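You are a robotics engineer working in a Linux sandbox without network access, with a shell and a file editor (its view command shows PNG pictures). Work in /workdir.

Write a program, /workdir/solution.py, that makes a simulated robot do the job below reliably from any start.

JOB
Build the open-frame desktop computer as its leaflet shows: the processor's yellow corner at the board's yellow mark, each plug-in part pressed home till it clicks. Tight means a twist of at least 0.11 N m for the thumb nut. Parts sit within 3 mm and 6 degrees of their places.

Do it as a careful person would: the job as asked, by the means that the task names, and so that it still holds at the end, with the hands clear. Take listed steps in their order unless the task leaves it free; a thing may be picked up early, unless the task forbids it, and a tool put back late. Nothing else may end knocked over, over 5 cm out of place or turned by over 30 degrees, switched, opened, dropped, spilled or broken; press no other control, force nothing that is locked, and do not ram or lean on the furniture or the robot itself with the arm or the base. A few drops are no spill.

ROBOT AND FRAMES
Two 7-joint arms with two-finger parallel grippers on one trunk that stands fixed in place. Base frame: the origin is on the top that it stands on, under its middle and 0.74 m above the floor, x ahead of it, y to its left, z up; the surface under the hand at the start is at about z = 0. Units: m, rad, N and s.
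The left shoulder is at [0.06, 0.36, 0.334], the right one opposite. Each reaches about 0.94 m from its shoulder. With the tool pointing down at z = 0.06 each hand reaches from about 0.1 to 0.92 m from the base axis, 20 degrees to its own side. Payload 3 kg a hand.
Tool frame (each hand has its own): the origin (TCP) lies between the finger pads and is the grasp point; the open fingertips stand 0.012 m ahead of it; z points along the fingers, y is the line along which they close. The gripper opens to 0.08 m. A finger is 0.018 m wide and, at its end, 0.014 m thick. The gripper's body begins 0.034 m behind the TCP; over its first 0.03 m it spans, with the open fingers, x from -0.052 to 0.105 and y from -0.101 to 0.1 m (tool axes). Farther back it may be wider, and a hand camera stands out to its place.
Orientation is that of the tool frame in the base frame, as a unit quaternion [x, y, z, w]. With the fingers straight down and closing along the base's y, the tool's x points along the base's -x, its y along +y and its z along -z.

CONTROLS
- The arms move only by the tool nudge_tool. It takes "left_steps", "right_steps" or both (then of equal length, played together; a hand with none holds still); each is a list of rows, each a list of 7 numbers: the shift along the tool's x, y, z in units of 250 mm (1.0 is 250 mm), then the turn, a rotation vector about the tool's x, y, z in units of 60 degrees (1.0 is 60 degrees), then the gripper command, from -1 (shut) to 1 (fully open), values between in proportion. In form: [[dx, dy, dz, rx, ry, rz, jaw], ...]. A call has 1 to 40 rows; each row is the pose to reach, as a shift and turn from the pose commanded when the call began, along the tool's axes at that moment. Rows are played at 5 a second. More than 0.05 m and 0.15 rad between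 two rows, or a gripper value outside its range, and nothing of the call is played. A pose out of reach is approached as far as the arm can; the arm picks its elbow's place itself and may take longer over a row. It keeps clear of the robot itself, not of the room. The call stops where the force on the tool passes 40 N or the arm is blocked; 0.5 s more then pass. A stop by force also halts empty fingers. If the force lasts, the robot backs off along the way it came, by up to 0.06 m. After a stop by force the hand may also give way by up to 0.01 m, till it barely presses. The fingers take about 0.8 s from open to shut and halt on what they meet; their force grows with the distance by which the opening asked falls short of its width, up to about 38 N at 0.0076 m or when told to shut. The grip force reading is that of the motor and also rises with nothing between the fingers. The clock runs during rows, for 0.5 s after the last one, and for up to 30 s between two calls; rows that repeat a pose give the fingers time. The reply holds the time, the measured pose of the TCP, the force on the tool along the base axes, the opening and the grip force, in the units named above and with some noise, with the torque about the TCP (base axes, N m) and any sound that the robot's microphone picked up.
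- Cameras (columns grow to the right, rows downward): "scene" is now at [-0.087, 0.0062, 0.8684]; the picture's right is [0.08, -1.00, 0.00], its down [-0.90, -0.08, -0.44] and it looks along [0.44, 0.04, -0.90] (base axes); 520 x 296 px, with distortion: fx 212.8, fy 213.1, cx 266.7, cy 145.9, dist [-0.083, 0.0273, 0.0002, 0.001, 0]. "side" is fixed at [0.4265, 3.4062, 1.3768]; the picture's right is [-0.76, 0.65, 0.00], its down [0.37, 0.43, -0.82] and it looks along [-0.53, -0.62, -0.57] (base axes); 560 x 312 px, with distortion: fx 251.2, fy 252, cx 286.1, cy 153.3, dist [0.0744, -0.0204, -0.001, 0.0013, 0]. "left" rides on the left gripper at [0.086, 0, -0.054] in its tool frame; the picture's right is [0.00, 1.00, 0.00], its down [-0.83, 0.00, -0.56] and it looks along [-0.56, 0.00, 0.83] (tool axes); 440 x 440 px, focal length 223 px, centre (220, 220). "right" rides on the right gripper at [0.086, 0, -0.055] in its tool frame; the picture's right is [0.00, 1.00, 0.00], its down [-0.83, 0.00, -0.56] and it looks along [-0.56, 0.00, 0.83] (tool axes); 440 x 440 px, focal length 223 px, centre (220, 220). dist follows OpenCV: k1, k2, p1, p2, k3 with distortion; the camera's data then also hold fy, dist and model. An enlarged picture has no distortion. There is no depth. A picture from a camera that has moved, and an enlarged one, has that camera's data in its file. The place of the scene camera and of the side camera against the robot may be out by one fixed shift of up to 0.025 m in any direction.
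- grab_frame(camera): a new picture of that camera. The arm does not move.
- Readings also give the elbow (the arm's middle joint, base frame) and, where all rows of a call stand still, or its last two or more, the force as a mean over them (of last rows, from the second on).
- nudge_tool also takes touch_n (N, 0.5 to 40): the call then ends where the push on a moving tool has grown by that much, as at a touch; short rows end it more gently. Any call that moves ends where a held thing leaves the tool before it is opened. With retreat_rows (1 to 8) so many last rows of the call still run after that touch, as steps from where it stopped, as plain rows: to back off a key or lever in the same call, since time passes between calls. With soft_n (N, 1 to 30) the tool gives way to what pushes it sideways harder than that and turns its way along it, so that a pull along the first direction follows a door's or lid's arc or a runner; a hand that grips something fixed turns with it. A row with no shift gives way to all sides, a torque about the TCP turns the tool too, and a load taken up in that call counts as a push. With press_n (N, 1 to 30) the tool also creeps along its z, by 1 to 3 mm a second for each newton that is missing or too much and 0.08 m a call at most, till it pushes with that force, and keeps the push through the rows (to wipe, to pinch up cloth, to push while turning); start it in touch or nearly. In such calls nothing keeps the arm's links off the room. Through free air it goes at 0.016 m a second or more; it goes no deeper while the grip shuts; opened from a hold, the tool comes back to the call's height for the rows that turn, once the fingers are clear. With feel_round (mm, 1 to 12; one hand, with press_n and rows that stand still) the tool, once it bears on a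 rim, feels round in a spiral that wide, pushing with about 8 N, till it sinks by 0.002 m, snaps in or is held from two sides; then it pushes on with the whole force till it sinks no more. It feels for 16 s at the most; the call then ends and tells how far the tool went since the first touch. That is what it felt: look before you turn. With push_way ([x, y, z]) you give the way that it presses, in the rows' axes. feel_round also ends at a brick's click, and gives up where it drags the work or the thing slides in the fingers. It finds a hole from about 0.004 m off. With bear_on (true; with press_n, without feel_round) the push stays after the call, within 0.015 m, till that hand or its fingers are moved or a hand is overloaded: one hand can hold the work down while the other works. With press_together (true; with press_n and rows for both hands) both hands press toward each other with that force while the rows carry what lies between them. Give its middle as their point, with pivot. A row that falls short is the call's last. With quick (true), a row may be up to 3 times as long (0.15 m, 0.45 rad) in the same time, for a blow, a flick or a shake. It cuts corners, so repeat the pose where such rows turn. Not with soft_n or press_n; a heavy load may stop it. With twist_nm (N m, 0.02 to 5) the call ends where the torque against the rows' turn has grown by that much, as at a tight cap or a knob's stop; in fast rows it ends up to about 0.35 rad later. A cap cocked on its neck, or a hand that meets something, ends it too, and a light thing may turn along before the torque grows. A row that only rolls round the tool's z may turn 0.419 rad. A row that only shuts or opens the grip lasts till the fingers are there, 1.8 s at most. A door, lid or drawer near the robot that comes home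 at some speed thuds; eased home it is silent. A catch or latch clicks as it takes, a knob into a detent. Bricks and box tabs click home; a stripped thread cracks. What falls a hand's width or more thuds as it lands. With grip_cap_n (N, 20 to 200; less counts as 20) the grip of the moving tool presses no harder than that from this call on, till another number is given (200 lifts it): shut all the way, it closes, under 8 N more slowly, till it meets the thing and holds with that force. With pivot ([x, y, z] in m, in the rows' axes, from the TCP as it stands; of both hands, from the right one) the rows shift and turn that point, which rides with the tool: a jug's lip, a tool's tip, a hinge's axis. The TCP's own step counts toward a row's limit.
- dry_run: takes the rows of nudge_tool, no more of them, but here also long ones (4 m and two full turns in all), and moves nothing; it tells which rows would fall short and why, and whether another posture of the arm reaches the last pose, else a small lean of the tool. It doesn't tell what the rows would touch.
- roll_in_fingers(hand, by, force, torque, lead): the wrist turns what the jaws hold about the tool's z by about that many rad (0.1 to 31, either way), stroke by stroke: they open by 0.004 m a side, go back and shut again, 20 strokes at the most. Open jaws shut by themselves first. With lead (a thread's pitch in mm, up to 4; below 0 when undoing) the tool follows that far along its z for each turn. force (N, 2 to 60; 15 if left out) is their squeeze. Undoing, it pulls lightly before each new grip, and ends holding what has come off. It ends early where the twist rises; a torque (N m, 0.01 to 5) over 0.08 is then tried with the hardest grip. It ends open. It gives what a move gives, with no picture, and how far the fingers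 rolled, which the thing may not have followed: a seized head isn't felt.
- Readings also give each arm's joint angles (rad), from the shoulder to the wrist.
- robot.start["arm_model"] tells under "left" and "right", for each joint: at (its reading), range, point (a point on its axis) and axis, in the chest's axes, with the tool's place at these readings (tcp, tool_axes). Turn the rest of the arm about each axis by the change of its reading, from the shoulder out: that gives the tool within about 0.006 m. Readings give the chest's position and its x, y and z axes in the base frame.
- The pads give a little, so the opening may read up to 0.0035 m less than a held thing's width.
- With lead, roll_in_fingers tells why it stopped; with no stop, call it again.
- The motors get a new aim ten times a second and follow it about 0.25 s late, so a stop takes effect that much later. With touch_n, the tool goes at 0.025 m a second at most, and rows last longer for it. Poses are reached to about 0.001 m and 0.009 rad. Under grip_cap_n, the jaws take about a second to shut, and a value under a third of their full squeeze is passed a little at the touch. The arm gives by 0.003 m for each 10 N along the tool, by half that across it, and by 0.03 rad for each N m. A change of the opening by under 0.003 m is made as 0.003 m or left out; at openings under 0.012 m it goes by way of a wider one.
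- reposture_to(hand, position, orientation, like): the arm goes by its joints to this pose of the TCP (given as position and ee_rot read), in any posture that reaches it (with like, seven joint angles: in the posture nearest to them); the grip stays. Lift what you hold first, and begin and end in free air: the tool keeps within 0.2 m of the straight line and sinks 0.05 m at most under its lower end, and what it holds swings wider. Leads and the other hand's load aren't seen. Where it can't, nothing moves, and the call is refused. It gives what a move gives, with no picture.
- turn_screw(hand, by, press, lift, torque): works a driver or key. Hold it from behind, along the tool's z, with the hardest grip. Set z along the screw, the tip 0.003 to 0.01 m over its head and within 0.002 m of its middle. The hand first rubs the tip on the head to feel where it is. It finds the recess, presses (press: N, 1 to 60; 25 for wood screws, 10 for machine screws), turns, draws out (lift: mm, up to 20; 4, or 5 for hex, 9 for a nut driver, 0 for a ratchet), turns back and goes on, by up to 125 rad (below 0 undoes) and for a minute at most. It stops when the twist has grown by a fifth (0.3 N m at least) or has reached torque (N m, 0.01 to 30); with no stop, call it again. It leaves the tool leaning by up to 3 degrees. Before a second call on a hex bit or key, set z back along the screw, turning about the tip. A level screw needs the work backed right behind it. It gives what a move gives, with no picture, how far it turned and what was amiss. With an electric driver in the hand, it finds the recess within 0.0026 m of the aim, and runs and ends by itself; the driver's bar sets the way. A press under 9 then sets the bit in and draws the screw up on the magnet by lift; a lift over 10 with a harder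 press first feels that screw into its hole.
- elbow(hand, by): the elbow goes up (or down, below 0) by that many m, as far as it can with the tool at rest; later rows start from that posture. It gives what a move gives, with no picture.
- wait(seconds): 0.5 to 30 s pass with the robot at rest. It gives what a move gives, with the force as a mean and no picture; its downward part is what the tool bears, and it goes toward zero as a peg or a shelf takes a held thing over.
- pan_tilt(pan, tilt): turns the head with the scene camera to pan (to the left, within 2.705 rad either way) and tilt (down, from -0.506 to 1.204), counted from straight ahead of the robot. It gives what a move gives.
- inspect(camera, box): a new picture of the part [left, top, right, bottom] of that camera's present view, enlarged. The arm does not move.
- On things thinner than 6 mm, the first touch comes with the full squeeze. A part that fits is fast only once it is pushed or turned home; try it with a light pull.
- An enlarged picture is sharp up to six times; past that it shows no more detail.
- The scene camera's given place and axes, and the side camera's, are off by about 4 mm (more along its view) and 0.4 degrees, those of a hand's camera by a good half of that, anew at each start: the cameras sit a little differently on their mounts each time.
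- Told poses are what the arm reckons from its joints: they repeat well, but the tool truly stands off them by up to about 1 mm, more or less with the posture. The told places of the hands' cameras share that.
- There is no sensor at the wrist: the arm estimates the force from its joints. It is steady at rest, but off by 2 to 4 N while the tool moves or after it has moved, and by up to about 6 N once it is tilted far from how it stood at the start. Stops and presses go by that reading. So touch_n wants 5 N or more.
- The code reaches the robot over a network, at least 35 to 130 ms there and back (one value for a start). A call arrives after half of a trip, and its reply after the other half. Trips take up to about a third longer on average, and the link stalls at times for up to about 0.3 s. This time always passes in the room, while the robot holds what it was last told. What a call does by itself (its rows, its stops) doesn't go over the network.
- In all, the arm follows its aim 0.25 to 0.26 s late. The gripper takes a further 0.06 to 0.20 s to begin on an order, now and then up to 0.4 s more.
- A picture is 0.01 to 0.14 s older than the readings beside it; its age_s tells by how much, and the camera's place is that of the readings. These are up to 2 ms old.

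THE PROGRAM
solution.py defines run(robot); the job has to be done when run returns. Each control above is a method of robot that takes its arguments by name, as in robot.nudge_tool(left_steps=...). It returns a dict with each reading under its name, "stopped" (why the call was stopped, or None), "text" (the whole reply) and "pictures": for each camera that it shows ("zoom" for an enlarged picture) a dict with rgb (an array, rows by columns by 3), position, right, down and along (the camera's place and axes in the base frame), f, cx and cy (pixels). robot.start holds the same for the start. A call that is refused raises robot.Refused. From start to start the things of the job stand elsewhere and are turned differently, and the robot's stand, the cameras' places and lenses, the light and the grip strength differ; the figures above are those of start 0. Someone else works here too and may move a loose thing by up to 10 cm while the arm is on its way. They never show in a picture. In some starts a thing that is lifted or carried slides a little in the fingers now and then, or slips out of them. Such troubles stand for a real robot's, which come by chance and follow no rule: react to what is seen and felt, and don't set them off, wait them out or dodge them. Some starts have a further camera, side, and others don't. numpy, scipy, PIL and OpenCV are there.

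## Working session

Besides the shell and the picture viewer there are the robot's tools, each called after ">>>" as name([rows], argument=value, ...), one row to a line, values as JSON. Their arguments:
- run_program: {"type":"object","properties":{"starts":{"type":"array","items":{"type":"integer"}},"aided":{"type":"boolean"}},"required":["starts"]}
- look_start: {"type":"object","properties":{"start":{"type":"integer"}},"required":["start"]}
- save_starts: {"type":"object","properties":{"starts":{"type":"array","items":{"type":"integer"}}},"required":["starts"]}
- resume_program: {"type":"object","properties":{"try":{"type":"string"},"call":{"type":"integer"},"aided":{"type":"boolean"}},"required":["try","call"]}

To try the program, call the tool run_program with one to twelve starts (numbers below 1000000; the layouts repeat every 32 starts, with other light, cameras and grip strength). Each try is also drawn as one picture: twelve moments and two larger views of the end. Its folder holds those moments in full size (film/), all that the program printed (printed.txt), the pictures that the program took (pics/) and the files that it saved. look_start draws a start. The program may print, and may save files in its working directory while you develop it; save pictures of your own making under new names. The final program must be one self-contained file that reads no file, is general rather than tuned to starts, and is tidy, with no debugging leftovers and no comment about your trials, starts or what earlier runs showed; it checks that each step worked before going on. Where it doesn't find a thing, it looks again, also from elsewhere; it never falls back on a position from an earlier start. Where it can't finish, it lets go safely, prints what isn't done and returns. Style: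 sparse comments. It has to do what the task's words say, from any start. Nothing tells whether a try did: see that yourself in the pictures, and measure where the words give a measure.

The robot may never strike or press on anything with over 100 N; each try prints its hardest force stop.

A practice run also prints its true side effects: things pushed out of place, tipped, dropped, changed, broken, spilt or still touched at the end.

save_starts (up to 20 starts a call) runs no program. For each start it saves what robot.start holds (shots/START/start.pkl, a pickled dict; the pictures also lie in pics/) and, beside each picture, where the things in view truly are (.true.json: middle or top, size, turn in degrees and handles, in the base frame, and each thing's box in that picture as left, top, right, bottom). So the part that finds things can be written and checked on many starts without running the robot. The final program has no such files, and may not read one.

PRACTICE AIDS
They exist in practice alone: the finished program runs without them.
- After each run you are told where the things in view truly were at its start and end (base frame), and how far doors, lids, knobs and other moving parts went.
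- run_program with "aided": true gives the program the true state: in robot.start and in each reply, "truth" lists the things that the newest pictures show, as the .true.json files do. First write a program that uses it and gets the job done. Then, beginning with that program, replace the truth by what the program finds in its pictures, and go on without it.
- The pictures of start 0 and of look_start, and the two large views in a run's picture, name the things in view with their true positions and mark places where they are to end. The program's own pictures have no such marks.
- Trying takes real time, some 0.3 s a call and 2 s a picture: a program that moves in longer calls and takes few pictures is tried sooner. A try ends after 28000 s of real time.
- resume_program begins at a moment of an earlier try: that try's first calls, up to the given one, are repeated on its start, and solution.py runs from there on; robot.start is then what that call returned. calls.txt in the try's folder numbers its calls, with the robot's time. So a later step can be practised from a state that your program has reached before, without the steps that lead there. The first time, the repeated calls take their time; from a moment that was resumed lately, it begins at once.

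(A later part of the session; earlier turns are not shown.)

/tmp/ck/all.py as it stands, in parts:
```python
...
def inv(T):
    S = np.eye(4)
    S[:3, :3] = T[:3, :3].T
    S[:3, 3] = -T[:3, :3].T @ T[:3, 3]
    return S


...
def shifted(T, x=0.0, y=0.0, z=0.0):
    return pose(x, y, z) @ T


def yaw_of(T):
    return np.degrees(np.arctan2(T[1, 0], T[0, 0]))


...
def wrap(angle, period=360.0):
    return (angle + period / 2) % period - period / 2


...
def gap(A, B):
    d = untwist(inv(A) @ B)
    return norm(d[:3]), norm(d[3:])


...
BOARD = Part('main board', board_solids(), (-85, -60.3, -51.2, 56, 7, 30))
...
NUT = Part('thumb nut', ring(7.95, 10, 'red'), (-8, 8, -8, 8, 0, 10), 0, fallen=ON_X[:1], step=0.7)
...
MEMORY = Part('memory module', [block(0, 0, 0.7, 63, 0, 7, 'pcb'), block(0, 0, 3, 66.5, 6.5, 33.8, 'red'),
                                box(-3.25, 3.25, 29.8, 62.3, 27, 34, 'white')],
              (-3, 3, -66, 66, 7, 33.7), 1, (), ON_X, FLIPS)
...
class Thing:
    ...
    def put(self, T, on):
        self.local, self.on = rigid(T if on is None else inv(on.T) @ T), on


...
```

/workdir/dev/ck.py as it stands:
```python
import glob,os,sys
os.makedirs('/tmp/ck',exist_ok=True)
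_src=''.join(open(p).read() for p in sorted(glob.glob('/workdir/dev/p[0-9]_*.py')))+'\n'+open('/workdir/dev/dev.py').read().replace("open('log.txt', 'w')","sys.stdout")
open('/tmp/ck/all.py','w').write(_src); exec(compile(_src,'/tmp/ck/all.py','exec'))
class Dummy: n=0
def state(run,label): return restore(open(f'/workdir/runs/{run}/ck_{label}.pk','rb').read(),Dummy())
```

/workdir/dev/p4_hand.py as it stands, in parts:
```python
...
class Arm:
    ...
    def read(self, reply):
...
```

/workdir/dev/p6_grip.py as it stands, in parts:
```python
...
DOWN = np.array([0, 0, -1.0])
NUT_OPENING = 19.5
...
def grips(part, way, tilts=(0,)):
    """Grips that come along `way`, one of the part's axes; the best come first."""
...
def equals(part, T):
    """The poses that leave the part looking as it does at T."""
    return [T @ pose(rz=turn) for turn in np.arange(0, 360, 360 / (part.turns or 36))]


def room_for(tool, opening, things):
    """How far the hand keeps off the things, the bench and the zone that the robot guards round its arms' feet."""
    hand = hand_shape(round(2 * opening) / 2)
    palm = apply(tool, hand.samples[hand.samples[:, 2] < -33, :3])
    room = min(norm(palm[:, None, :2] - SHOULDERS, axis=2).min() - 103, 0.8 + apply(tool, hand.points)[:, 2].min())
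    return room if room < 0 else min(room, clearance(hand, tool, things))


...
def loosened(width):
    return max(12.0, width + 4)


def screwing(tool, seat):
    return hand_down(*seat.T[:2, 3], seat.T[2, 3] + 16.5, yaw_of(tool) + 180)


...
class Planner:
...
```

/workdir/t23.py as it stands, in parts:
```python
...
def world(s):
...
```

```bash
cd /workdir && sed -n 1,290p dev/p7_job.py
```

```text
# ---------------------------------------------------------------- the job

# Where else to try, along and across the hand, when a part rests on the rim of its seat.
ASIDE = [(0, 0), (1.3, 0), (-1.3, 0), (0, 1.2), (0, -1.2), (2.6, 0), (-2.6, 0)]


def leaning(thing, angle, heading):
    """The thing's pose tipped by that angle, its lowest point staying level."""
    axis = pose(rz=heading)[:3, 1]
    T = pose(*thing.middle) @ twist(np.r_[0, 0, 0, angle * axis]) @ pose(*-thing.middle) @ thing.T
    return shifted(T, z=thing.points[:, 2].min() - apply(T, thing.part.shape.points)[:, 2].min())


class Job:
    def __init__(self, robot):
        self.robot, self.bench, self.seats = robot, Bench(robot), []

    def list_seats(self):
        frame, board = self.bench.frame, self.bench.board
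        self.seats = [
            *(Seat(SPACER, frame, (x, y, 12), 26) for x, y in STUDS), Seat(BOARD, frame, (0, 0, 29), 12.2),
            *(Seat(NUT, board, (x, y, 0), 9.2) for x, y in STUDS),
            Seat(DRIVE, board, (-14, -47, 3), 4.3, 2.8), Seat(PROCESSOR, board, (-10, 12, 3), 2.9, 3.2),
            Seat(STICK, board, (4, 73, 2.5), 9.5), Seat(WIRELESS, board, (-36, 73, 1.5), 5.5),
            Seat(SINK, board, (-10, 12, 7.3), 7), Seat(FAN, board, (-10, 12, 41.8), 5.6),
            Seat(MEMORY, board, (35, 4, 2), 5.4, 3.5), Seat(MEMORY, board, (56, 4, 2), 5.4, 3.5),
            Seat(BUTTON, board, (76, -46, 1.5), 7.5), Seat(POWER, board, (77, 4, 2), 10), Seat(CARD, board, (-11, -71, 2.5), 9)]

    def build(self):
        while self.seats:
            self.fill(self.seats[0])
            checkpoint(self, len(self.seats) - 1, self.seats.pop(0))  #dbg
            continue  #dbg
            del self.seats[0]

    def fill(self, seat):
        bench = self.bench
        for _ in range(8):
            loose = [thing for thing in bench.things if thing.part is seat.part and not thing.fitted]
            thing = min(loose, key=lambda t: gap(t.T, seat.T)[0]) if loose else bench.seek(seat.part)
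            try:
                if self.set_in(self.take(thing, seat), seat):
                    thing.put(seat.T, seat.base)
                    thing.fitted = True
                    if seat.part is BOARD:
                        thing.put(thing.T, None)
                        bench.board = thing
                        bench.frame.put(bench.frame.T, thing)
                        for other in self.seats[1:]:
                            other.base = thing
                    return
            except Lost:
                log('LOST', thing.part.name, show(thing.T))  #dbg
                bench.forget(thing)
                for arm in bench.arms:
                    arm.rise()
        raise Trouble(f'the {seat.part.name} would not go in')

    # ---- looking closely

    def viewpoint(self, arm, tool, height):
        """Goes to a place above and beside the pose that is `height` short of the tool's."""
        self.bench.use(arm)
        q = arm.posture(tool, arm.space(hands=False), False)[1]
        if q is None:
            return False
        space, options = arm.space(), []
        for k, (x, y) in enumerate([(-60, 0), (-35, 40), (-35, -40), (0, 50), (0, -50), (45, 0), (0, 0)]):
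            free, above, angles = arm.lifted(tool @ pose(x, y, -height), q, space, 20, -tool[:3, 2])
            options.append((min(free, 15) - k / 2, above, angles))
            if free > 14:
                break
        free, above, q = max(options, key=lambda option: option[0])
        return np.isfinite(free) and arm.go(above, q)

    def come_near(self, arm, goal):
        return arm.glide(goal @ pose(z=min(0.0, (inv(goal) @ arm.aim)[2, 3])), goal)

    def locate(self, thing, views, reach, leans=()):
        """Corrects the pose of a part from pictures; it may have tipped by any of `leans`."""
        part, shape, middle = thing.part, thing.part.shape, thing.middle
        self.bench.dress(views, thing)
        spin = 0 if part.turns == 0 and abs(thing.T[2, 2]) > 0.9 else min(4.0, 150 / part.radius)
        axes, shifts = pose(*middle), grid((reach, reach, 4.5 if thing.fallen else 1.5), 1.5)

        def best(poses, loose):
            guesses = [turned(T, middle, rz=k * spin) for T in poses for k in ((0, -1, 1) if spin else (0,))]
            free = (3, 3, 3, 4, 4, spin) if loose else (3, 3, 1, 0.3, 0.3, spin)
            return search(shape, guesses, views, shifts, free, 'table', 1.5, axes, 3 + 3 * loose)

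        askew = np.abs(thing.T[2, :3]).max() < 0.999
        fit = best([thing.T], askew or thing.fallen)
        if leans and fit.score < 0.75:
            tipped = best([leaning(thing, angle, heading) for angle in leans for heading in range(0, 360, 45)], True)
            log('  tipped', tipped.score, show(tipped.T), 'plain', fit.score)  #dbg
            fit = tipped if tipped.score > fit.score + 0.1 else fit
        if part.rivals and thing.on is None:
            fits = [fit] + [search(shape, [fit.T @ turn], views, grid((3, 3, 0), 1.5), (3, 3, 1, 0.3, 0.3, 2), 'table', 1.5, axes)
                            for turn in part.rivals]
            log('  rivals', [(round(f.score, 2), round(off_colour(shape, f.T, views), 2)) for f in fits])  #dbg
            fit = max(fits, key=lambda option: option.score - off_colour(shape, option.T, views))
        log('locate', part.name, fit.score, round(off_colour(shape, fit.T, views), 2), show(fit.T), 'moved', untwist(inv(axes) @ fit.T @ inv(thing.T) @ axes))  #dbg
        dump('loc', self.robot, views, shape, thing.T, fit.T)  #dbg
        if fit.score > 0.35:
            thing.put(fit.T, thing.on)
        return fit.score > 0.35

    def regard(self, arm):
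        """Corrects the pose of the held part, which may have slid down or swung in the fingers."""
        thing = arm.held
        views = self.bench.dress([arm.frame_on(np.vstack([thing.points, thing.points + 6 * DOWN]), 5)], thing)
        shape, T, long = thing.part.shape, thing.T, thing.part.radius > 35
        tilt = min(0.5, (thing.part.radius / 60) ** 2)
        fit = refine(shape, T, views, (0.6, 0.4, 0.3, tilt, tilt, tilt), 'any', arm.T)
        down = unit(DOWN - DOWN @ arm.T[:3, 1] * arm.T[:3, 1])
        slides = np.outer(np.arange(-1, max(1.0, self.depth(arm)), 0.5), down)
        for swings, shifts, free in [(range(-8, 9, 2) if long else [0], slides, (0.4, 0.4, 2, tilt, 2 if long else tilt, tilt)),
                                     (range(-42, 43, 3), grid((12, 0, 12), 1) @ arm.T[:3, :3].T, (2, 0.4, 2, tilt, 3, tilt))]:
            slid = search(shape, [arm.T @ pose(ry=angle) @ thing.local for angle in swings], views, shifts, free, 'any', 1, arm.T, 6)
            log('regard', thing.part.name, fit.score, untwist(inv(arm.T) @ fit.T @ inv(thing.local))[[0, 1, 2, 4]], slid.score, untwist(inv(arm.T) @ slid.T @ inv(thing.local))[[0, 1, 2, 4]], 'SLID' * int(slid.score > fit.score + 0.1))  #dbg
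            fit = slid if slid.score > fit.score + 0.1 else fit
            if fit.score > 0.35:
                break
        dump('held', self.robot, views, shape, T, fit.T)  #dbg
        if fit.score < 0.35:
            self.put_down(arm)
        thing.put(fit.T, arm)

    def depth(self, arm):
        """How far the fingertips reach past the held part's near face."""
        part, local = arm.held.part, arm.held.local
        line = apply(inv(local), [(x, 0, z) for z in np.arange(-22, 12, 0.5) for x in (-7, 0, 7)])
        within = ((line > part.body[:, 0]) & (line < part.body[:, 1])).all(1)
        return 34 - within.argmax() // 3 * 0.5 if within.any() else 0.0

    # ---- taking

    def take(self, thing, seat):
        for attempt in range(9):
            planner = Planner(self.bench, thing)
            plan = planner.direct(seat)
            if plan.cost > 16:
                plan = min(plan, planner.relayed(seat), key=lambda option: option.cost)
            if plan.cost > 22 or attempt > 3:
                rough = planner.rough()
                plan = rough if rough.cost < plan.cost + 4 * attempt - 10 else plan
            if plan.arm is None:
                break
            arm, grip = plan.arm, plan.grip
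            log('plan', thing.part.name, plan.cost, arm.side, 'grip', show(grip.T), 'depth', grip.depth, 'open', plan.opening, show(plan.tool), plan.second and show(plan.second.T))  #dbg
            thing.put(plan.tool @ inv(grip.T), thing.on)
            if self.grasp(arm, thing, grip, plan.opening):
                arm.move(shifted(arm.aim, z=30), touch_n=25)
                arm.rise()
                if grip.rough:
                    self.put_down(arm, plan.tool)
                self.regard(arm)
                return arm if plan.second is None else self.hand_over(arm, plan.second)
        raise Trouble(f'no grip on the {thing.part.name}')

    def examine(self, arm, thing, grip, opening):
        """Looks at the thing and its neighbours from two places; tells whether the grip still suits."""
        planned, back = thing.T @ grip.T, grip.depth + 18
        leans = (8, 16, 24, 32) if thing.fallen else (7, 14, 21) if thing.part in (PROCESSOR, CARD) and thing.on is None else ()
        views = [arm.frame_on(thing.points, 14)]
        if not self.locate(thing, views, 9, leans):
            raise Lost
        for other in self.bench.things:
            if (other is not thing and other.on is None and other.part is not FOOTING and other.part is not REST
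                    and clearance(hand_shape(round(opening)), planned, [(other.part.shape, other.T)]) < 5 and other.part.radius < 100):
                self.locate(other, [arm.frame_on(other.points, 10)], 4.5)
        tool = thing.T @ grip.T
        if not near(tool, planned, 20, 14):
            return False
        if not self.come_near(arm, tool @ pose(z=-back)):
            thing.refused.append((arm.side, tool))
            return False
        if not self.locate(thing, views + [arm.frame_on(thing.points, 8)], 3):
            raise Lost
        tool = thing.T @ grip.T
        log('room', room_for(tool, opening, self.bench.standing(thing)))  #dbg
        return near(tool, planned, 20, 14) and room_for(tool, opening, self.bench.standing(thing)) > -0.3

    def grasp(self, arm, thing, grip, opening):
        arm.open_to(max(opening, 50))
        if self.viewpoint(arm, thing.T @ grip.T, grip.depth + 18):
            if not self.examine(arm, thing, grip, opening):
                return False
            tool = thing.T @ grip.T
            arm.open_to(opening)
            arm.move(tool @ pose(z=-grip.depth - 6), tool, step=4, touch_n=7)
            if near(arm.T, tool, 1.5, 2):
                arm.open_to(0)
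                log('width', arm.width, 'for', grip.width, 'N', arm.squeeze, untwist(inv(tool) @ arm.T)[:3])  #dbg
                if (-0.6 * grip.width if grip.rough else -3.5) < arm.width - grip.width < 1.5:
                    self.attach(arm, thing, grip)
                    return True
                arm.open_to(opening)
            log('MISSED', untwist(inv(tool) @ arm.T))  #dbg
            arm.move(arm.aim @ pose(z=-grip.depth - 18), step=8)
        thing.refused.append((arm.side, thing.T @ grip.T))
        return False

    def attach(self, arm, thing, grip):
        """The pads centre the part and square it."""
        off = untwist(inv(arm.T) @ thing.T @ grip.T) * (1, 0, 1, 0, thing.part.radius > 15, 0)
        thing.local, thing.on, thing.fallen = twist(off) @ inv(grip.T), arm, False
        if grip.rough:
            thing.local = shifted(thing.local, y=-apply(thing.local, thing.part.body.mean(1))[1])

    def hand_over(self, giver, grip):
        thing, taker = giver.held, giver.other
        for T, q in self.meetings(giver, grip):
            taker.park()
            if not giver.go(T @ inv(thing.local), q):
                continue
            self.regard(giver)
            if self.grasp(taker, thing, grip, grip.width + 10):
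                giver.open_to(loosened(giver.width + 2))
                giver.move(giver.aim @ pose(z=-40), step=8)
                giver.glide(giver.aim @ pose(z=-70))
                giver.park()
                self.regard(taker)
                return taker
        taker.park()
        self.put_down(giver)

    def meetings(self, giver, grip):
        """Poses of the held part at which the other hand can take it, with the giver's joint angles."""
        thing, taker = giver.held, giver.other
        turns = Rotation.random(4000, random_state=0).as_matrix()
        liking = sum(turns @ G[:3, 2] @ unit(np.array([0.3, -np.sign(arm.home[1, 3]), -1]))
                     for arm, G in ((giver, inv(thing.local)), (taker, grip.T)))
        options = []
        for k, i in enumerate(np.argsort(-liking)[:240:8]):
            T = pose(380 + 60 * (k % 2), 0, 220 + 60 * (k % 3))
            T[:3, :3] = turns[i]
            T = T @ pose(*-thing.part.shape.middle)
            cost, q = giver.posture(T @ inv(thing.local), giver.space(taker.q), True, False)
            if q is not None:
                options.append((cost + taker.posture(T @ grip.T, taker.space(q, False), False, False)[0], T, q))
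        options.sort(key=lambda option: option[0])
        log('meetings', np.array([o[0] for o in options]))  #dbg
        return [(T, q) for cost, T, q in options[:3] if np.isfinite(cost)]

    def put_down(self, arm, attitude=None):
        """Lays the held part on a free patch of the bench, to be found anew; the hand leans as in `attitude`."""
        thing, bench = arm.held, self.bench
        log('PUT DOWN', thing.part.name)  #dbg
        if attitude is None:
            attitude = arm.aim if arm.aim[2, 2] < -0.95 else hand_down(0, 0, 0)
        bench.use(arm)
        spots = np.r_[300.0, 0, 10] + grid((260, 500, 0), 20)
        spots = spots[ball_distance(spots, STAND) > 90]
        free = np.min([box_distance(spots, *b) for b in bench.boxes() + bench.room], 0) - thing.part.radius
        liking = np.minimum(free, 70) - norm(spots[:, :2] - arm.T[:2, 3], axis=1) / 15
        planner = Planner(bench, thing)
        for spot in spots[np.argsort(-liking)[:90:3]]:
            tools = [pose(rz=turn) @ attitude for turn in range(0, 360, 30)]
            for tool in tools:
                tool[:3, 3] = spot - (0, 0, 10) - tool[:3, :3] @ apply(thing.local, thing.part.shape.middle)
                tool[2, 3] -= apply(tool @ thing.local, thing.part.shape.points)[:, 2].min()
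            options = [(tightness(room_for(shifted(tool, z=8), 80, planner.things) - 5), None, tool) for tool in tools]
            tool = planner.easiest(arm, options)[2]
            if tool is not None and arm.go(shifted(tool, z=70)):
                arm.move(shifted(tool, z=20), step=8, touch_n=10)
                arm.move(shifted(tool, z=-12), step=3, touch_n=6)
                arm.open_to(80)
                thing.put(thing.T, None)
                arm.move(shifted(arm.aim, z=50), step=10)
                raise Lost
        raise Trouble(f'no place to lay the {thing.part.name} down')

    # ---- setting

    def align(self, arm, seat, doubtful):
        """Brings the held part over its seat; gives the height at which the hand has to let go."""
        thing, base = arm.held, seat.base
        for _ in range(3):
            planner = Planner(self.bench, thing)
            _, rise, tool = planner.easiest(arm, planner.endings(Grip(inv(thing.local), arm.width + 1), seat))
            if tool is None:
                break
            seat.local = inv(base.T) @ tool @ thing.local
            points, before = apply(seat.T, thing.part.shape.points), thing.local
            if not self.viewpoint(arm, tool, seat.mouth + 24):
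                thing.refused.append((arm.side, tool))
                continue
            views = [arm.frame_on(points, 45)]
            if not self.find_seat(seat, views):
```

```bash
cd /workdir && sed -n 290,560p dev/p7_job.py; cat dev/dev.py dev/m1.py t23.py
```

```text
            if not self.find_seat(seat, views):
                self.bench.find_base(base)
                continue
            self.regard(arm)
            self.come_near(arm, self.tool_at(arm, seat, seat.mouth + 16))
            self.find_seat(seat, views + [arm.frame_on(points, 45)])
            if thing.part in (SPACER, NUT):
                self.find_stud(arm, seat)
            self.regard(arm)
            if doubtful or thing.part in (MEMORY, CARD):
                self.side_look(arm, seat)
            if near(before, thing.local, 5, 3):
                log('rise', rise, 'depth', self.depth(arm))  #dbg
                return rise
        self.put_down(arm)

    def find_seat(self, seat, views):
        base = seat.base
        self.bench.dress(views, base)
        fit = search(base.part.shape, [base.T], views, grid((6, 6, 0), 1.5), (3, 3, 1, 0, 0, 1), 'table', 1.5, pose(*seat.T[:3, 3]))
        log('base', fit.score, (fit.T @ seat.local - seat.T)[:3, 3], show(fit.T)[[0, 1, 2, 5]])  #dbg
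        dump('base', self.robot, views, base.part.shape, base.T, fit.T)  #dbg
        if fit.score > 0.25:
            base.put(fit.T, base.on)
        return fit.score > 0.25

    def side_look(self, arm, seat):
        """The other hand looks from the side how the held part stands over its seat."""
        other, thing, base, space, options = arm.other, arm.held, seat.base, arm.other.space(), []
        target = apply(seat.T, (0, 0, seat.mouth + 15))
        for side, aside, (far, high) in itertools.product((90, -90), (0, -25, 25), ((290, 170), (250, 130), (360, 220))):
            heading = yaw_of(arm.T) + side + aside
            tool = hand_down(*apply(pose(*target, rz=heading), (far - 86, 0, high - 54)), heading + 180, -8)
            cost, q = other.posture(tool, space, True, False)
            options.append((cost + abs(aside) / 25, tool, q))
        cost, tool, q = min(options, key=lambda option: option[0])
        log('side look', cost, show(tool))  #dbg
        if q is None or not other.go(tool, q):
            return
        other.open_to(80)
        views = self.bench.dress([other.frame_on(np.vstack([thing.points, target - (0, 0, 30)]), 30)], base)
        fit = search(base.part.shape, [base.T], views, grid((4, 4, 0), 1), (2, 2, 1, 0, 0, 0.5), 'table', 1, pose(*target))
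        dump('sideb', self.robot, views, base.part.shape, base.T, fit.T)  #dbg
        log('  base', fit.score, (fit.T @ seat.local - seat.T)[:3, 3])  #dbg
        if fit.score > 0.25:
            views[0].T = base.T @ inv(fit.T) @ views[0].T
            guesses = [arm.T @ pose(ry=angle) @ thing.local for angle in range(-6, 7, 2)]
            fit = search(thing.part.shape, guesses, self.bench.dress(views, thing), grid((5, 0, 5), 1) @ arm.T[:3, :3].T,
                         (2, 0.05, 2, 0.05, 2, 0.05), 'any', 1, arm.T)
            dump('side', self.robot, views, thing.part.shape, thing.T, fit.T)  #dbg
            log('  part', fit.score, untwist(inv(arm.T) @ fit.T @ inv(thing.local))[[0, 1, 2, 4]])  #dbg
            if fit.score > 0.4:
                thing.put(fit.T, arm)

    def find_stud(self, arm, seat):
        tip = shifted(seat.T, z=seat.mouth - 9.2)
        views = self.bench.dress([arm.frame_on(apply(tip, STUD.shape.points), 8)], self.bench.frame)
        fit = search(STUD.shape, [tip], views, grid((2, 2, 0), 0.25), (1, 1, 0, 0, 0, 0), 'any', 0.25)
        log('stud', fit.score, (fit.T - tip)[:2, 3])  #dbg
        dump('stud', self.robot, views, STUD.shape, tip, fit.T)  #dbg
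        if fit.score > 0.45:
            seat.local = seat.local @ inv(tip) @ fit.T

    def tool_at(self, arm, seat, rise):
        return shifted(seat.T, z=rise) @ inv(arm.held.local)

    def height(self, arm, seat):
        return arm.held.T[2, 3] - seat.T[2, 3]

    def set_in(self, arm, seat):
        """Sets the held part in and lets it go; tells whether it is home."""
        thing, clicks = arm.held, self.bench.clicks
        for attempt in range(4):
            rise = self.align(arm, seat, attempt > 0)
            if self.lower(arm, seat, rise, attempt > 1):
                break
        else:
            self.put_down(arm)
        if seat.part is NUT:
            return self.screw_down(arm, seat)
        self.ease(arm)
        arm.open_to(loosened(arm.width + 1))
        thing.put(seat.T, seat.base)
        arm.move(shifted(arm.aim, z=30), step=8)
        arm.rise()
        if self.bench.clicks > clicks:
            return True
        if rise and not self.sits(arm, thing, seat):
            return False
        if seat.clicks:
            self.press(thing)
        return self.bench.clicks > clicks or not seat.clicks

    def lower(self, arm, seat, rise, firm):
        """Lowers the held part to `rise` above its seat, or into it; feels about if it rests on the rim."""
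        clicks = self.bench.clicks
        arm.move(self.tool_at(arm, seat, seat.mouth + 8), step=8)
        for x, y in ASIDE:
            def at(height):
                return self.tool_at(arm, seat, height) @ pose(x, y)
            arm.move(at(seat.mouth + 3), step=4, touch_n=10)
            rest, level, hard = arm.force[2], arm.moment, False
            arm.move(at(rise or -3.5), step=2, touch_n=7)
            log('lowered', x, y, untwist(inv(seat.T) @ arm.held.T)[:3], arm.force[2] - rest)  #dbg
            if rise:
                if self.height(arm, seat) < rise + 1.5:
                    return True
            elif not seat.clicks:
                if self.height(arm, seat) < (6.8 if seat.part is NUT else 3.5):
                    return True
            else:
                self.push(arm, rest, 12, clicks, level)
                hard = firm or self.height(arm, seat) < seat.mouth - 2
                if hard:
                    self.push(arm, rest, 32, clicks)
                log('pushed', untwist(inv(seat.T) @ arm.held.T)[:3])  #dbg
                if self.bench.clicks > clicks:
                    return True
            arm.move(at(seat.mouth + 4), step=4)
            if hard:
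                break
        arm.move(self.tool_at(arm, seat, seat.mouth + 20), step=8)
        return False

    def push(self, arm, rest, most, clicks, level=None):
        """Pushes down by steps until it clicks, the force has grown from `rest` by `most` or the moment has left `level`."""
        for _ in range(20):
            log('push', arm.T[2, 3], arm.force[2] - rest, 0 if level is None else (arm.moment - level) @ arm.T[:3, 1])  #dbg
            lopsided = level is not None and abs((arm.moment - level) @ arm.T[:3, 1]) > 0.42
            if self.bench.clicks > clicks or arm.force[2] - rest > most or lopsided or not arm.move(shifted(arm.aim, z=-1.5), step=1):
                break

    def ease(self, arm):
        arm.move(shifted(arm.aim, z=max(0.0, arm.T[2, 3] - arm.aim[2, 3])))

    def sits(self, arm, thing, seat):
        """Looks from above whether a part that was let go lies within its seat."""
        arm.open_to(max(arm.jaw, 50))
        if not self.viewpoint(arm, arm.aim @ pose(z=(inv(arm.aim) @ thing.T)[2, 3] - thing.part.body[2, 1]), 30):
            return True
        views = [arm.frame_on(thing.points, 20)]
        self.find_seat(seat, views)
        if not self.locate(thing, views, 4.5):
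            raise Lost
        off = untwist(inv(seat.T) @ thing.T)
        log('sits', off)  #dbg
        return np.abs(off[:2]).max() < 1.3 and abs(off[5]) < 3

    def press(self, thing):
        """Presses on the part's top with shut fingers."""
        planner = Planner(self.bench, thing)
        top = apply(thing.T, (*thing.part.body[:2].mean(1), thing.part.body[2, 1] + 12))
        tools = [hand_down(*top, yaw_of(thing.T) + yaw) for yaw in range(0, 360, 90)]
        options = [(tightness(room_for(tool, 0, planner.things)), None, tool) for tool in tools]
        (_, _, tool), arm = min(((planner.easiest(arm, options), arm) for arm in self.bench.arms),
                                key=lambda pair: pair[0][0] + 0.002 * gap(pair[1].T, thing.T)[0])
        if tool is not None and self.viewpoint(arm, tool, 25):
            arm.open_to(0)
            self.come_near(arm, shifted(tool, z=25))
            arm.move(shifted(tool, z=10), step=8)
            rest, clicks = arm.force[2], self.bench.clicks
            arm.move(shifted(tool, z=-3), step=2, touch_n=6)
            self.push(arm, rest, 30, clicks)
            log('pressed', arm.T[2, 3] - tool[2, 3], self.bench.clicks - clicks)  #dbg
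            arm.move(shifted(tool, z=25), step=8)
            arm.rise()

    # ---- the thumb nuts

    def arc(self, arm, tool, nut):
        """How far the open hand can roll either way from that pose."""
        things, ends = self.bench.standing(nut), []
        for way in -2, 2:
            angle, q = 0, arm.q
            while abs(angle) < 48:
                T = tool @ pose(rz=angle + way)
                (q,), (solved,) = arm.chain.solve(T, [q], rounds=6)
                if not solved or room_for(T, NUT_OPENING, things) < 0.7 or arm.space().clearance(q, False)[0] < 0:
                    break
                angle += way
            ends.append(angle)
        return ends

    def screw_down(self, arm, seat):
        """Turns the nut by strokes until it has come down and resists; tells whether it did."""
        nut, squeeze = arm.held, arm.squeeze
        tool = screwing(arm.aim, seat)
        low, high = self.arc(arm, tool, nut)
        log('arc', low, high, show(tool))  #dbg
        span = max(high - low, 10)
        rolls = [tool @ pose(rz=angle) for angle in np.linspace(low, low + span, int(span / 23.5) + 2)]
        self.ease(arm)
        arm.open_to(NUT_OPENING)
        nut.put(shifted(seat.T, z=4.3), seat.base)
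        arm.move(rolls[0])
        first, down = self.nut_height(arm, nut), 0.0
        stroke = ([(T, 0) for T in rolls + rolls[-1:]] + [(T, NUT_OPENING) for T in rolls[::-1] + rolls[:1]])
        count, turned_by = 40 // len(stroke), 0
        while down < 3.2 and turned_by < 2600 and (turned_by < 900 or down > 0.7):
            if turned_by == 0 or down < 0.3 and turned_by > 400:
                for _ in range(int(200 / span) + 1):
                    arm.move(rolls[0] @ pose(z=-0.5))
                    arm.open_to(0)
                    arm.move(rolls[-1] @ pose(z=0.7))
                    arm.open_to(NUT_OPENING)
                arm.move(rolls[0])
            arm.play(stroke * count)
            turned_by += count * span
            down = first - self.nut_height(arm, nut)
            log('strokes', turned_by, down)  #dbg
        stops = []
        while down > 2 and len(stops) * span < 1000 and sum(stops[-5:]) < 3:
            arm.move(rolls[0])
            arm.open_to(0)
            stops.append(not arm.move(rolls[-1], twist_nm=0.007 * squeeze))
            arm.open_to(NUT_OPENING)
        arm.move(rolls[0])
        if stops:
            arm.play(stroke * min(count, int(70 / span) + 1))
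        log('nut end', ''.join('.X'[s] for s in stops), first - self.nut_height(arm, nut), self.nut_height(arm, nut) - seat.T[2, 3], 't', self.robot.t)  #dbg
        arm.move(shifted(arm.aim, z=35), step=8)
        arm.rise()
        return sum(stops[-5:]) >= 3 or down > 3.2

    def nut_height(self, arm, nut):
        views = self.bench.dress([arm.frame_on(nut.points, 10)], nut)
        fit = search(NUT.shape, [nut.T], views, grid((0, 1, 5), 0.5) @ arm.T[:3, :3].T, (0.1, 1, 2, 0, 0, 0), 'any', 0.5, arm.T)
        log('  nut seen', fit.score, (fit.T - nut.T)[:3, 3])  #dbg
        return fit.T[2, 3]

    def withdraw(self):
        for arm in self.bench.arms:
            if arm.held:
                with contextlib.suppress(Lost, Trouble):
                    self.put_down(arm)
                if arm.held and arm.width < 0.7:
                    self.bench.forget(arm.held)
        for arm in self.bench.arms:
            with contextlib.suppress(Lost, Trouble):
                arm.park()


def run(robot):
    job = Job(robot)
    try:
        job.bench.overview()
        job.bench.survey()
        job.list_seats()
        job.build()
    except (Trouble, robot.Refused) as trouble:
        undone = ', '.join(seat.part.name for seat in job.seats) or 'every step'
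        print(f'Stopped: {trouble}. Not done: {undone}.')
    job.withdraw()

import pickle, time, traceback, json, base64, warnings
warnings.filterwarnings('ignore', 'Gimbal')
np.set_printoptions(suppress=True, precision=2, linewidth=200)
LOG = open('log.txt', 'w')
PARTS = {k: v for k, v in globals().items() if isinstance(v, Part)}
def log(*a):
    print(*[round(float(x), 2) if isinstance(x, (float, np.floating)) else ','.join('%.1f' % v for v in x) if isinstance(x, np.ndarray) and x.ndim == 1 else x for x in a], file=LOG, flush=True)
def show(T):
    return np.r_[T[:3, 3], Rotation.from_matrix(T[:3, :3]).as_euler('xyz', degrees=True)]
class Spy:
    def __init__(s, robot):
        s.r = robot; s.start = robot.start; s.Refused = robot.Refused; s.n = 0; s.full = open('full.txt', 'w'); s.t = 0; s.t0 = time.time()
    def __getattr__(s, name):
        def f(**kw):
            s.n += 1
            brief = {k: (np.round(v[-1], 3).tolist(), len(v)) if k.endswith('_steps') else v for k, v in kw.items()}
            try: r = getattr(s.r, name)(**kw)
            except s.Refused as e:
                log('#%d' % s.n, name, 'REFUSED', e); print('#%d' % s.n, name, brief, 'REFUSED', e, file=s.full, flush=True); raise
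            print('#%d' % s.n, name, brief, '\n' + r['text'], file=s.full, flush=True)
            s.t = r.get('t', s.t)
            if name == 'inspect' or name == 'wait' and 'heard' not in r['text'] and not r['stopped']: pass
            else:
                extra = [l for l in r['text'].split('\n') if l and not l.startswith(('t:', 'left_', 'right_', 'chest', 'head pan', 'left joints allow', 'right joints allow', 'stops so far'))]
                side = kw.get('hand') or ('left' if 'left_steps' in kw else 'right')
                opts = {k: v for k, v in kw.items() if not k.endswith('_steps') and k not in ('hand', 'position', 'orientation', 'like')}
                if (extra or set(opts) - {'touch_n', 'pan', 'tilt'} or r['stopped']) and side + '_position' in r:
                    log('#%d' % s.n, name, opts, 'z %.1f F' % (1000 * r[side + '_position'][2]), np.array(r[side + '_contact_force']), 'Mz', r[side + '_moment'][2], 'w %.1f' % (1000 * r[side + '_grip_width']), ' | '.join(extra).replace('the force on the tool changed by as much as was asked', 'TOUCH').replace("; the commanded pose now lies on the row's line, as far along as the tool got", ' (on line)'))
            return r
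        return f
def checkpoint(job, label, *_):
    import io, sys, types
    def plain(o, memo):
        if isinstance(o, Spy): return ('@', 'robot')
        if isinstance(o, Part): return ('@', [k for k, v in PARTS.items() if v is o][0])
        if type(o).__name__ in ('Thing', 'Arm', 'Bench', 'Job', 'Chain', 'Seat', 'Grip'):
            if id(o) not in memo:
                memo[id(o)] = None; memo[id(o)] = (type(o).__name__, {k: plain(v, memo) for k, v in o.__dict__.items()})
            return ('#', id(o))
        if isinstance(o, list): return [plain(x, memo) for x in o]
        if isinstance(o, tuple): return ('()', [plain(x, memo) for x in o])
        if isinstance(o, dict): return ('{}', [(plain(k, memo), plain(v, memo)) for k, v in o.items()])
        if isinstance(o, View): return None
        return o
    memo = {}; root = plain(job, memo)
    pickle.dump((job.robot.n, root, memo), open('ck_%s.pk' % label, 'wb'))
    log('== checkpoint', label, 'call', job.robot.n, 't', job.robot.t, 'real %.0f' % (time.time() - job.robot.t0))
def restore(data, robot):
    n, root, memo = pickle.loads(data); made = {k: object.__new__(globals()[c]) for k, (c, _) in memo.items()}
    def back(o):
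        if isinstance(o, list): return [back(x) for x in o]
        if isinstance(o, tuple):
            t, v = o
            return (robot if v == 'robot' else PARTS[v]) if t == '@' else made[v] if t == '#' else tuple(back(x) for x in v) if t == '()' else {back(a): back(b) for a, b in v}
        return o
    for k, (c, d) in memo.items(): made[k].__dict__.update({a: back(b) for a, b in d.items()})
    robot.n = n
    return back(root)
def dump(tag, robot, views, shape, T0, T):
    names = {id(p.shape): k for k, p in PARTS.items()}
    def name(sh): return names.get(id(sh)) or [(s.points, s.paint) for s in sh.solids]
    pickle.dump(dict(shape=name(shape), T0=T0, T=T, views=[dict(rgb=v.rgb, f=v.f, c=v.c, T=v.T, others=[(name(s), X) for s, X in v.others]) for v in views]), open('%03d_%s.pk' % (robot.n, tag), 'wb'))
def run(robot):
    robot=Spy(robot)
    try:
        if STATE: job=restore(STATE,robot); [a.read(robot.start) for a in job.bench.arms]
        else: job=Job(robot)
        try:
            if not STATE:
                job.bench.overview(); job.bench.survey(); job.list_seats(); checkpoint(job,'survey')
            job.build()
        except (Trouble, robot.Refused) as e:
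            log('STOPPED',e,traceback.format_exc()); print('Stopped:',e,len(job.seats))
        job.withdraw(); log('END',robot.n,robot.t)
    except Exception: log('EXC',traceback.format_exc()); print('EXC')
"""offline: plans for every part in all 16 layouts, from the truth"""
import sys,time; sys.path.insert(0,'/workdir/dev')
exec(open('/workdir/dev/ck.py').read())
import json,multiprocessing
def world(s):
    job=state('030_start3','survey'); b=job.bench; b.things=[]; b.add(FOOTING,pose())
    seen={}
    for l in json.load(open(glob.glob(f'/workdir/runs/00[89]_start{s}/truth.json')[0])):
        for t in l or []: seen[t['name'],tuple(np.round(t['centre'],2))]=t
    N={'open computer frame':FRAME,'main board':BOARD,'brass spacer':SPACER,'thumb nut':NUT,'processor':PROCESSOR,'graphics card':CARD,'power button module':BUTTON,'drive module':DRIVE,'heat sink':SINK,'cooling fan':FAN,'processor block':PAD,'card holder':HOLDER,'computer leaflet':LEAFLET}
    ly=0; lx=590
    for t in seen.values():
        p=N.get(t['name']); c=1000*np.array(t['centre'])
        if p is None: continue
        if p is LEAFLET: lx,ly=c[0]-47,c[1]; continue
        if any(x.part is p and norm(x.middle[:2]-c[:2])<12 for x in b.things): continue
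        T=pose(*c[:2],max(0,1000*t['foot_top_z'][0])*(p in(BOARD,BUTTON,PROCESSOR)),rz=t['yaw'])@laid(p,pose(rx=90) if p in(CARD,BUTTON) else pose())
        th=b.add(p,T)
        if p is FRAME: T[2,3]=0; b.frame=th
        if p is BOARD: b.board=th; b.add(REST,shifted(T,z=-T[2,3]))
        if p is HOLDER: b.holder=th; [b.add(q,X,th) for q,X in IN_HOLDER]
    b.leaflet=b.add(LEAFLET,pose(lx,ly,0,rz=-90)); b.mat=pose(0,ly); b.furnish(); job.list_seats()
    return job
def test(s):
    job=world(s); b=job.bench; out=[]; t0=time.time()
    for seat in job.seats:
        loose=[t for t in b.things if t.part is seat.part and not t.fitted]
        if not loose: out.append('?'+seat.part.name[:4]); continue
        th=min(loose,key=lambda t:gap(t.T,seat.T)[0]); pl=Planner(b,th); p=pl.direct(seat); k=''
        if p.cost>16: p=min(p,pl.relayed(seat),key=lambda o:o.cost); k='h'*(p.second is not None)
        txt='%s%.0f%s'%(seat.part.name.split()[-1][:2],p.cost,k)
        if p.cost>14:
            r=pl.rough(); txt+='[(%d,%d) rough %.0f %s]'%(*th.middle[:2],r.cost,r.arm and (r.arm.side[0],round(tilt_of(r.tool)),r.opening,round(r.grip.depth-6)))
        out.append(txt); th.put(seat.T,seat.base); th.fitted=True
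        if seat.part is BOARD: th.put(th.T,None)
    return '%d %s  %.0fs'%(s,' '.join(out),time.time()-t0)
if __name__=='__main__':
    with multiprocessing.Pool(os.cpu_count()) as P:
        for l in P.imap(test,[int(a) for a in sys.argv[1:]] or range(16)): print(l,flush=True)
```

```bash
cd /workdir && cat dev/ck.py dev/ed.py lg.py sh.py && cat > t24.py <<'E'
exec(open('/workdir/t23.py').read().split("if __name__")[0])
job=world(0); b=job.bench
for seat in job.seats:
    loose=[t for t in b.things if t.part is seat.part and not t.fitted]
    if not loose: print('?',seat.part.name); continue
    th=min(loose,key=lambda t:gap(t.T,seat.T)[0]); pl=Planner(b,th)
    if seat.part is NUT:
        print('nut',seat.local[:2,3])
        for g in grips(NUT,tuple(DOWN),(0,))[:1]:
            out=[]
            for T in equals(NUT,seat.T):
                tool=T@g.T; up=screwing(tool,seat)
                out.append('%d:%.1f/%.1f'%(wrap(yaw_of(inv(seat.base.T)@up)),room_for(up,NUT_OPENING,pl.things),room_for(tool,20,pl.things)))
            print(g.depth,' '.join(out))
    if seat.part is MEMORY:
        print('mem',seat.local[:2,3])
        for g in grips(MEMORY,tuple(DOWN),(0,))[:200:12]:
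            tool=seat.T@g.T
            print(g.depth,g.T[:3,3],[round(room_for(shifted(tool,z=r),o,pl.things),1) for r in (0,3.5) for o in (g.width,loosened(g.width))])
    th.put(seat.T,seat.base); th.fitted=True
    if seat.part is BOARD: th.put(th.T,None)
E
OMP_NUM_THREADS=1 python3 t24.py
```

```text
import glob,os,sys
os.makedirs('/tmp/ck',exist_ok=True)
_src=''.join(open(p).read() for p in sorted(glob.glob('/workdir/dev/p[0-9]_*.py')))+'\n'+open('/workdir/dev/dev.py').read().replace("open('log.txt', 'w')","sys.stdout")
open('/tmp/ck/all.py','w').write(_src); exec(compile(_src,'/tmp/ck/all.py','exec'))
class Dummy: n=0
def state(run,label): return restore(open(f'/workdir/runs/{run}/ck_{label}.pk','rb').read(),Dummy())
def sub(p,*pairs):
    p='/workdir/dev/'+p; s=open(p).read()
    for a,b in pairs:
        assert s.count(a)==1,(p,a,s.count(a)); s=s.replace(a,b)
    open(p,'w').write(s)
def cut(p,a,b,new):
    p='/workdir/dev/'+p; s=open(p).read(); i=s.index(a); j=s.index(b,i) if b else len(s)
    open(p,'w').write(s[:i]+new+s[j:])
"""lg.py RUN [skip-regex] [from-regex]: compact log"""
import sys,re,glob
f=glob.glob(f'runs/{sys.argv[1]}*/log.txt')[0]; skip=sys.argv[2] if len(sys.argv)>2 else '^$'; on=len(sys.argv)<4; out=[]
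for l in open(f):
    l=l.rstrip()
    on=on or re.search(sys.argv[3],l)
    if not on or re.search(skip,l): continue
    if l.startswith('push '):
        v=list(map(float,l.split()[1:])); p=' %.1f/%.0f'%tuple(v[:2])+('/%.2f'%v[2] if len(v)>2 and abs(v[2])>0.2 else '')
        if out and out[-1].startswith('push '): out[-1]+=p
        else: out.append('push'+p)
    else: out.append(re.sub(r'nudge_tool |reposture_to |stopped \((left|right) hand\): |; the commanded pose is now the measured one','',l).replace('-0.0,','0,')[:230])
print('\n'.join(out))
"""sh.py RUN pattern... : overlays of dumped fits -> v/a.png"""
import sys; sys.path.insert(0,'dev')
from off import *
ims=[]
for pat in sys.argv[2:]:
    for f in sorted(glob.glob(f'runs/{sys.argv[1]}*/{pat}*.pk')):
        sh,T0,T,vs,n=case(f)
        for v in vs:
            im=overlay(v,[(sh,T)],1.0).copy(); cv2.putText(im,os.path.basename(f)[:-3],(2,14),0,.5,(255,255,0),1); ims.append(im)
sheet(ims,'v/a.png',min(4,len(ims)),.9 if len(ims)>6 else 1)
nut [-76. -76.]
9.7 -179:-6.7/-8.2 -169:-6.7/-8.0 -160:-6.1/-7.5 -149:-5.0/-5.2 -140:-0.6/-0.7 -129:3.6/0.3 -120:1.7/0.3 -110:-1.4/-1.6 -99:-4.7/-4.9 -89:-5.7/-7.3 -80:-5.7/-7.2 -70:-5.7/-6.8 -60:-5.0/-5.9 -50:-3.2/-3.4 -40:-4.0/-4.9 -29:-5.1/-6.4 -20:-6.3/-7.3 -10:-6.8/-8.1 0:-6.7/-8.2 10:-6.7/-8.0 20:-6.1/-7.5 30:-5.0/-5.2 39:-0.6/-0.7 50:3.6/0.3 59:1.7/0.3 70:-1.4/-1.6 80:-4.7/-4.9 90:-5.7/-7.3 99:-5.7/-7.2 110:-5.7/-6.8 120:-5.0/-5.9 130:-3.2/-3.4 140:-4.0/-4.9 149:-5.1/-6.4 160:-6.3/-7.3 170:-6.8/-8.1
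nut [-76.  76.]
9.7 -179:-7.1/-5.4 -169:-7.7/-6.3 -160:-8.7/-7.4 -149:-8.6/-8.9 -140:-7.0/-8.3 -129:-4.4/-4.5 -120:-0.2/-0.3 -110:0.4/-0.6 -99:1.6/0.0 -89:1.9/0.3 -80:0.8/-0.5 -70:0.4/-0.7 -60:3.3/0.3 -50:0.0/-0.1 -40:-3.6/-3.7 -29:-7.4/-7.5 -20:-8.8/-8.8 -10:-7.6/-6.4 0:-7.1/-5.4 10:-7.7/-6.3 20:-8.7/-7.4 30:-8.6/-8.9 39:-7.0/-8.3 50:-4.4/-4.5 59:-0.2/-0.3 70:0.4/-0.6 80:1.6/0.0 90:1.9/0.3 99:0.8/-0.5 110:0.4/-0.7 120:3.3/0.3 130:0.0/-0.1 140:-3.6/-3.7 149:-7.4/-7.5 160:-8.8/-8.8 170:-7.6/-6.4
nut [ 76. -76.]
9.7 -179:-3.0/-4.5 -169:-3.5/-4.8 -160:-3.3/-4.7 -149:-2.7/-3.1 -140:-2.8/-4.5 -129:-2.4/-4.2 -120:-2.9/-4.5 -110:-2.6/-2.6 -99:0.7/0.3 -89:4.5/0.3 -80:4.5/0.3 -70:4.5/0.3 -60:4.5/0.3 -50:4.3/0.3 -40:0.9/0.3 -29:-2.7/-2.9 -20:-3.3/-4.7 -10:-3.5/-4.8 0:-3.0/-4.5 10:-3.5/-4.8 20:-3.3/-4.7 30:-2.7/-3.1 39:-2.8/-4.5 50:-2.4/-4.2 59:-2.9/-4.5 70:-2.6/-2.6 80:0.7/0.3 90:4.5/0.3 99:4.5/0.3 110:4.5/0.3 120:4.5/0.3 130:4.3/0.3 140:0.9/0.3 149:-2.7/-2.9 160:-3.3/-4.7 170:-3.5/-4.8
nut [76. 76.]
9.7 -179:4.5/0.3 -169:4.5/0.3 -160:4.5/0.3 -149:4.5/0.3 -140:4.5/0.3 -129:4.5/0.3 -120:3.6/0.3 -110:2.2/0.3 -99:-0.3/-0.5 -89:-2.9/-3.3 -80:-2.9/-6.6 -70:-2.9/-7.1 -60:-2.9/-7.1 -50:-2.9/-6.2 -40:-2.9/-4.9 -29:-2.9/-3.0 -20:-0.1/-0.7 -10:2.8/0.3 0:4.5/0.3 10:4.5/0.3 20:4.5/0.3 30:4.5/0.3 39:4.5/0.3 50:4.5/0.3 59:3.6/0.3 70:2.2/0.3 80:-0.3/-0.5 90:-2.9/-3.3 99:-2.9/-6.6 110:-2.9/-7.1 120:-2.9/-7.1 130:-2.9/-6.2 140:-2.9/-4.9 149:-2.9/-3.0 160:-0.1/-0.7 170:2.8/0.3
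mem [35.  4.]
22 [ 0.   0.  23.7] [np.float64(-8.6), np.float64(-8.0), np.float64(-7.6), np.float64(-8.8)]
18 [  0.  -11.4  27.7] [np.float64(-7.8), np.float64(-8.7), np.float64(-7.7), np.float64(-9.0)]
8 [ 0.   0.  37.7] [np.float64(-8.6), np.float64(-8.3), np.float64(-7.6), np.float64(-7.7)]
14 [ 0.  22.8 31.7] [np.float64(-7.0), np.float64(-9.0), np.float64(-8.3), np.float64(-8.0)]
11 [  0.  -22.8  34.7] [np.float64(-7.4), np.float64(-7.4), np.float64(-7.3), np.float64(-7.3)]
5.5 [ 0.   0.  40.2] [np.float64(-7.9), np.float64(-7.9), np.float64(-6.8), np.float64(-8.5)]
8 [ 0.  22.8 37.7] [np.float64(-8.6), np.float64(-7.2), np.float64(-7.6), np.float64(-7.6)]
14 [ 0.  45.6 31.7] [np.float64(-0.9), np.float64(-0.9), np.float64(-0.7), np.float64(-0.7)]
6.5 [  0.  -22.8  39.2] [np.float64(-7.3), np.float64(-7.3), np.float64(-6.9), np.float64(-7.1)]
18 [  0.  -57.   27.7] [np.float64(1.9), np.float64(1.9), np.float64(5.4), np.float64(5.4)]
4.5 [  0.  -11.4  41.2] [np.float64(-7.6), np.float64(-7.6), np.float64(-6.5), np.float64(-8.8)]
11 [  0.  -57.   34.7] [np.float64(8.9), np.float64(8.9), 10.0, 10.0]
6.5 [  0.  -45.6  39.2] [10.0, 10.0, 10.0, 10.0]
5.5 [ 0.  45.6 40.2] [np.float64(-0.5), np.float64(-0.5), np.float64(-0.4), np.float64(-0.4)]
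3.3 [ 0.  11.4 42.4] [np.float64(-7.2), np.float64(-8.0), np.float64(-6.1), np.float64(-9.0)]
3.3 [ 0.  22.8 42.4] [np.float64(-7.2), np.float64(-8.0), np.float64(-6.1), np.float64(-9.0)]
3.3 [ 0.  45.6 42.4] [np.float64(-0.4), np.float64(-0.4), np.float64(-0.3), np.float64(-0.3)]
mem [56.  4.]
22 [ 0.   0.  23.7] [np.float64(-5.9), np.float64(-8.7), np.float64(-4.8), np.float64(-7.6)]
18 [  0.  -11.4  27.7] [np.float64(-4.6), np.float64(-7.5), np.float64(-3.5), np.float64(-6.4)]
8 [ 0.   0.  37.7] [np.float64(-1.5), np.float64(-4.4), np.float64(-0.5), np.float64(-3.3)]
14 [ 0.  22.8 31.7] [np.float64(-3.4), np.float64(-6.2), np.float64(-2.4), np.float64(-5.2)]
11 [  0.  -22.8  34.7] [np.float64(-2.5), np.float64(-5.3), np.float64(-1.4), np.float64(-4.2)]
5.5 [ 0.   0.  40.2] [np.float64(-0.8), np.float64(-3.6), np.float64(0.3), np.float64(-2.1)]
8 [ 0.  22.8 37.7] [np.float64(-1.6), np.float64(-4.4), np.float64(-0.8), np.float64(-3.3)]
14 [ 0.  45.6 31.7] [np.float64(-3.7), np.float64(-6.5), np.float64(-2.6), np.float64(-5.5)]
6.5 [  0.  -22.8  39.2] [np.float64(-1.1), np.float64(-3.9), np.float64(-0.0), np.float64(-2.9)]
18 [  0.  -57.   27.7] [np.float64(-4.6), np.float64(-7.5), np.float64(-3.5), np.float64(-6.4)]
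4.5 [  0.  -11.4  41.2] [np.float64(-0.5), np.float64(-3.3), np.float64(0.6), np.float64(-1.1)]
11 [  0.  -57.   34.7] [np.float64(-2.5), np.float64(-5.3), np.float64(-1.4), np.float64(-4.2)]
6.5 [  0.  -45.6  39.2] [np.float64(-1.1), np.float64(-3.9), np.float64(-0.0), np.float64(-2.9)]
5.5 [ 0.  45.6 40.2] [np.float64(-1.1), np.float64(-3.9), np.float64(0.0), np.float64(-2.3)]
3.3 [ 0.  11.4 42.4] [np.float64(-0.1), np.float64(-2.9), np.float64(1.0), np.float64(0.1)]
3.3 [ 0.  22.8 42.4] [np.float64(-0.4), np.float64(-2.9), np.float64(0.7), np.float64(-0.1)]
3.3 [ 0.  45.6 42.4] [np.float64(-0.4), np.float64(-3.2), np.float64(0.7), np.float64(-0.1)]
```

```bash
cd /workdir && grep -l "plan memory" runs/*/log.txt; f=$(grep -l "plan memory" runs/*/log.txt | tail -1); r=$(basename $(dirname $f)); python3 lg.py $r 'locate|rivals|^base|^room' 'plan memory' | head -60
```

```text
runs/026_start0/log.txt
plan memory module 3.84 left grip 0.0,-34.2,31.7,180.0,0.0,-90.0 depth 14 open 22.0 363.4,-91.9,40.8,180.0,0,179.1 None
at grip 0.1,0.2,0.0,0.4,0.1,-0.3
width 5.2 for 6.0 0.1,0.0,-0.2,-0.2,0,-0.2
regard memory module 0.35 0.9,-0.1,0.3,0.1,0.1,0.1 0.59 1.9,-0.1,6.0,-0.2,-3.9,0.0
regard memory module 0.39 0.4,0.4,0.3,0.1,0.4,-0.2 0.49 0.1,0.3,5.8,-0.2,-3.9,-0.3
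offset 0.0,0.6,10.9,0.3,0,0.1
#394 {'touch_n': 7} z 73.4 F -0.4,0.5,-0.2 Mz 0.09 w 4.8 stopped in row 3 (left hand): TOUCH (on line)
offset 0.4,0.3,10.6,0.3,0.1,0.1
push 73.4/-6 73.4/-2 73.2/3 73.0/6 72.6/7
#399 {} z 71.6 F -5.0,4.8,17.6 Mz 0.07 w 4.8 heard: snap
push 71.6/12
offset -0.5,-0.2,8.4,-0.2,0,0.2
== checkpoint m1 call 403 t 486.5 real 178
plan memory module 8.52 left grip 0.0,0.0,42.4,180.0,0.0,-90.0 depth 3.3 open 22.0 397.0,-130.4,51.4,180.0,0,179.1 None
at grip 0.1,-0.2,0.2,0.1,-0.1,0.3
width 4.8 for 6.0 0.1,-0.2,0.2,0.1,-0.1,0.3
regard memory module 0.69 0.5,0,-0.3,0,-0.2,-0.2 0.73 0.6,0,2.3,-0.1,-2.4,-0.2
regard memory module 0.74 -0.3,0.3,-0.1,0.0,0.4,-0.1 0.76 -0.2,0.3,-0.8,0.4,1.0,-0.0
offset 0,0.1,8.6,0.2,0.1,0.1
offset 0.1,-0.1,5.1,0.2,0.1,0.1
press memory module left 365.4,22.2,76.2,180.0,0.0,88.6
#433 {'touch_n': 6} z 78.7 F 0.9,0.1,0.6 Mz -0.01 w 0.0 stopped in row 6 (left hand): TOUCH (on line)
push 78.7/1 78.7/3 78.6/8 78.1/10 78.0/15 78.0/18
#439 {} z 77.2 F -4.0,6.0,21.0 Mz 0.11 w 0.0 heard: snap
push 77.2/21
pressed 1.02 1
== checkpoint m2 call 440 t 536.8 real 214
```

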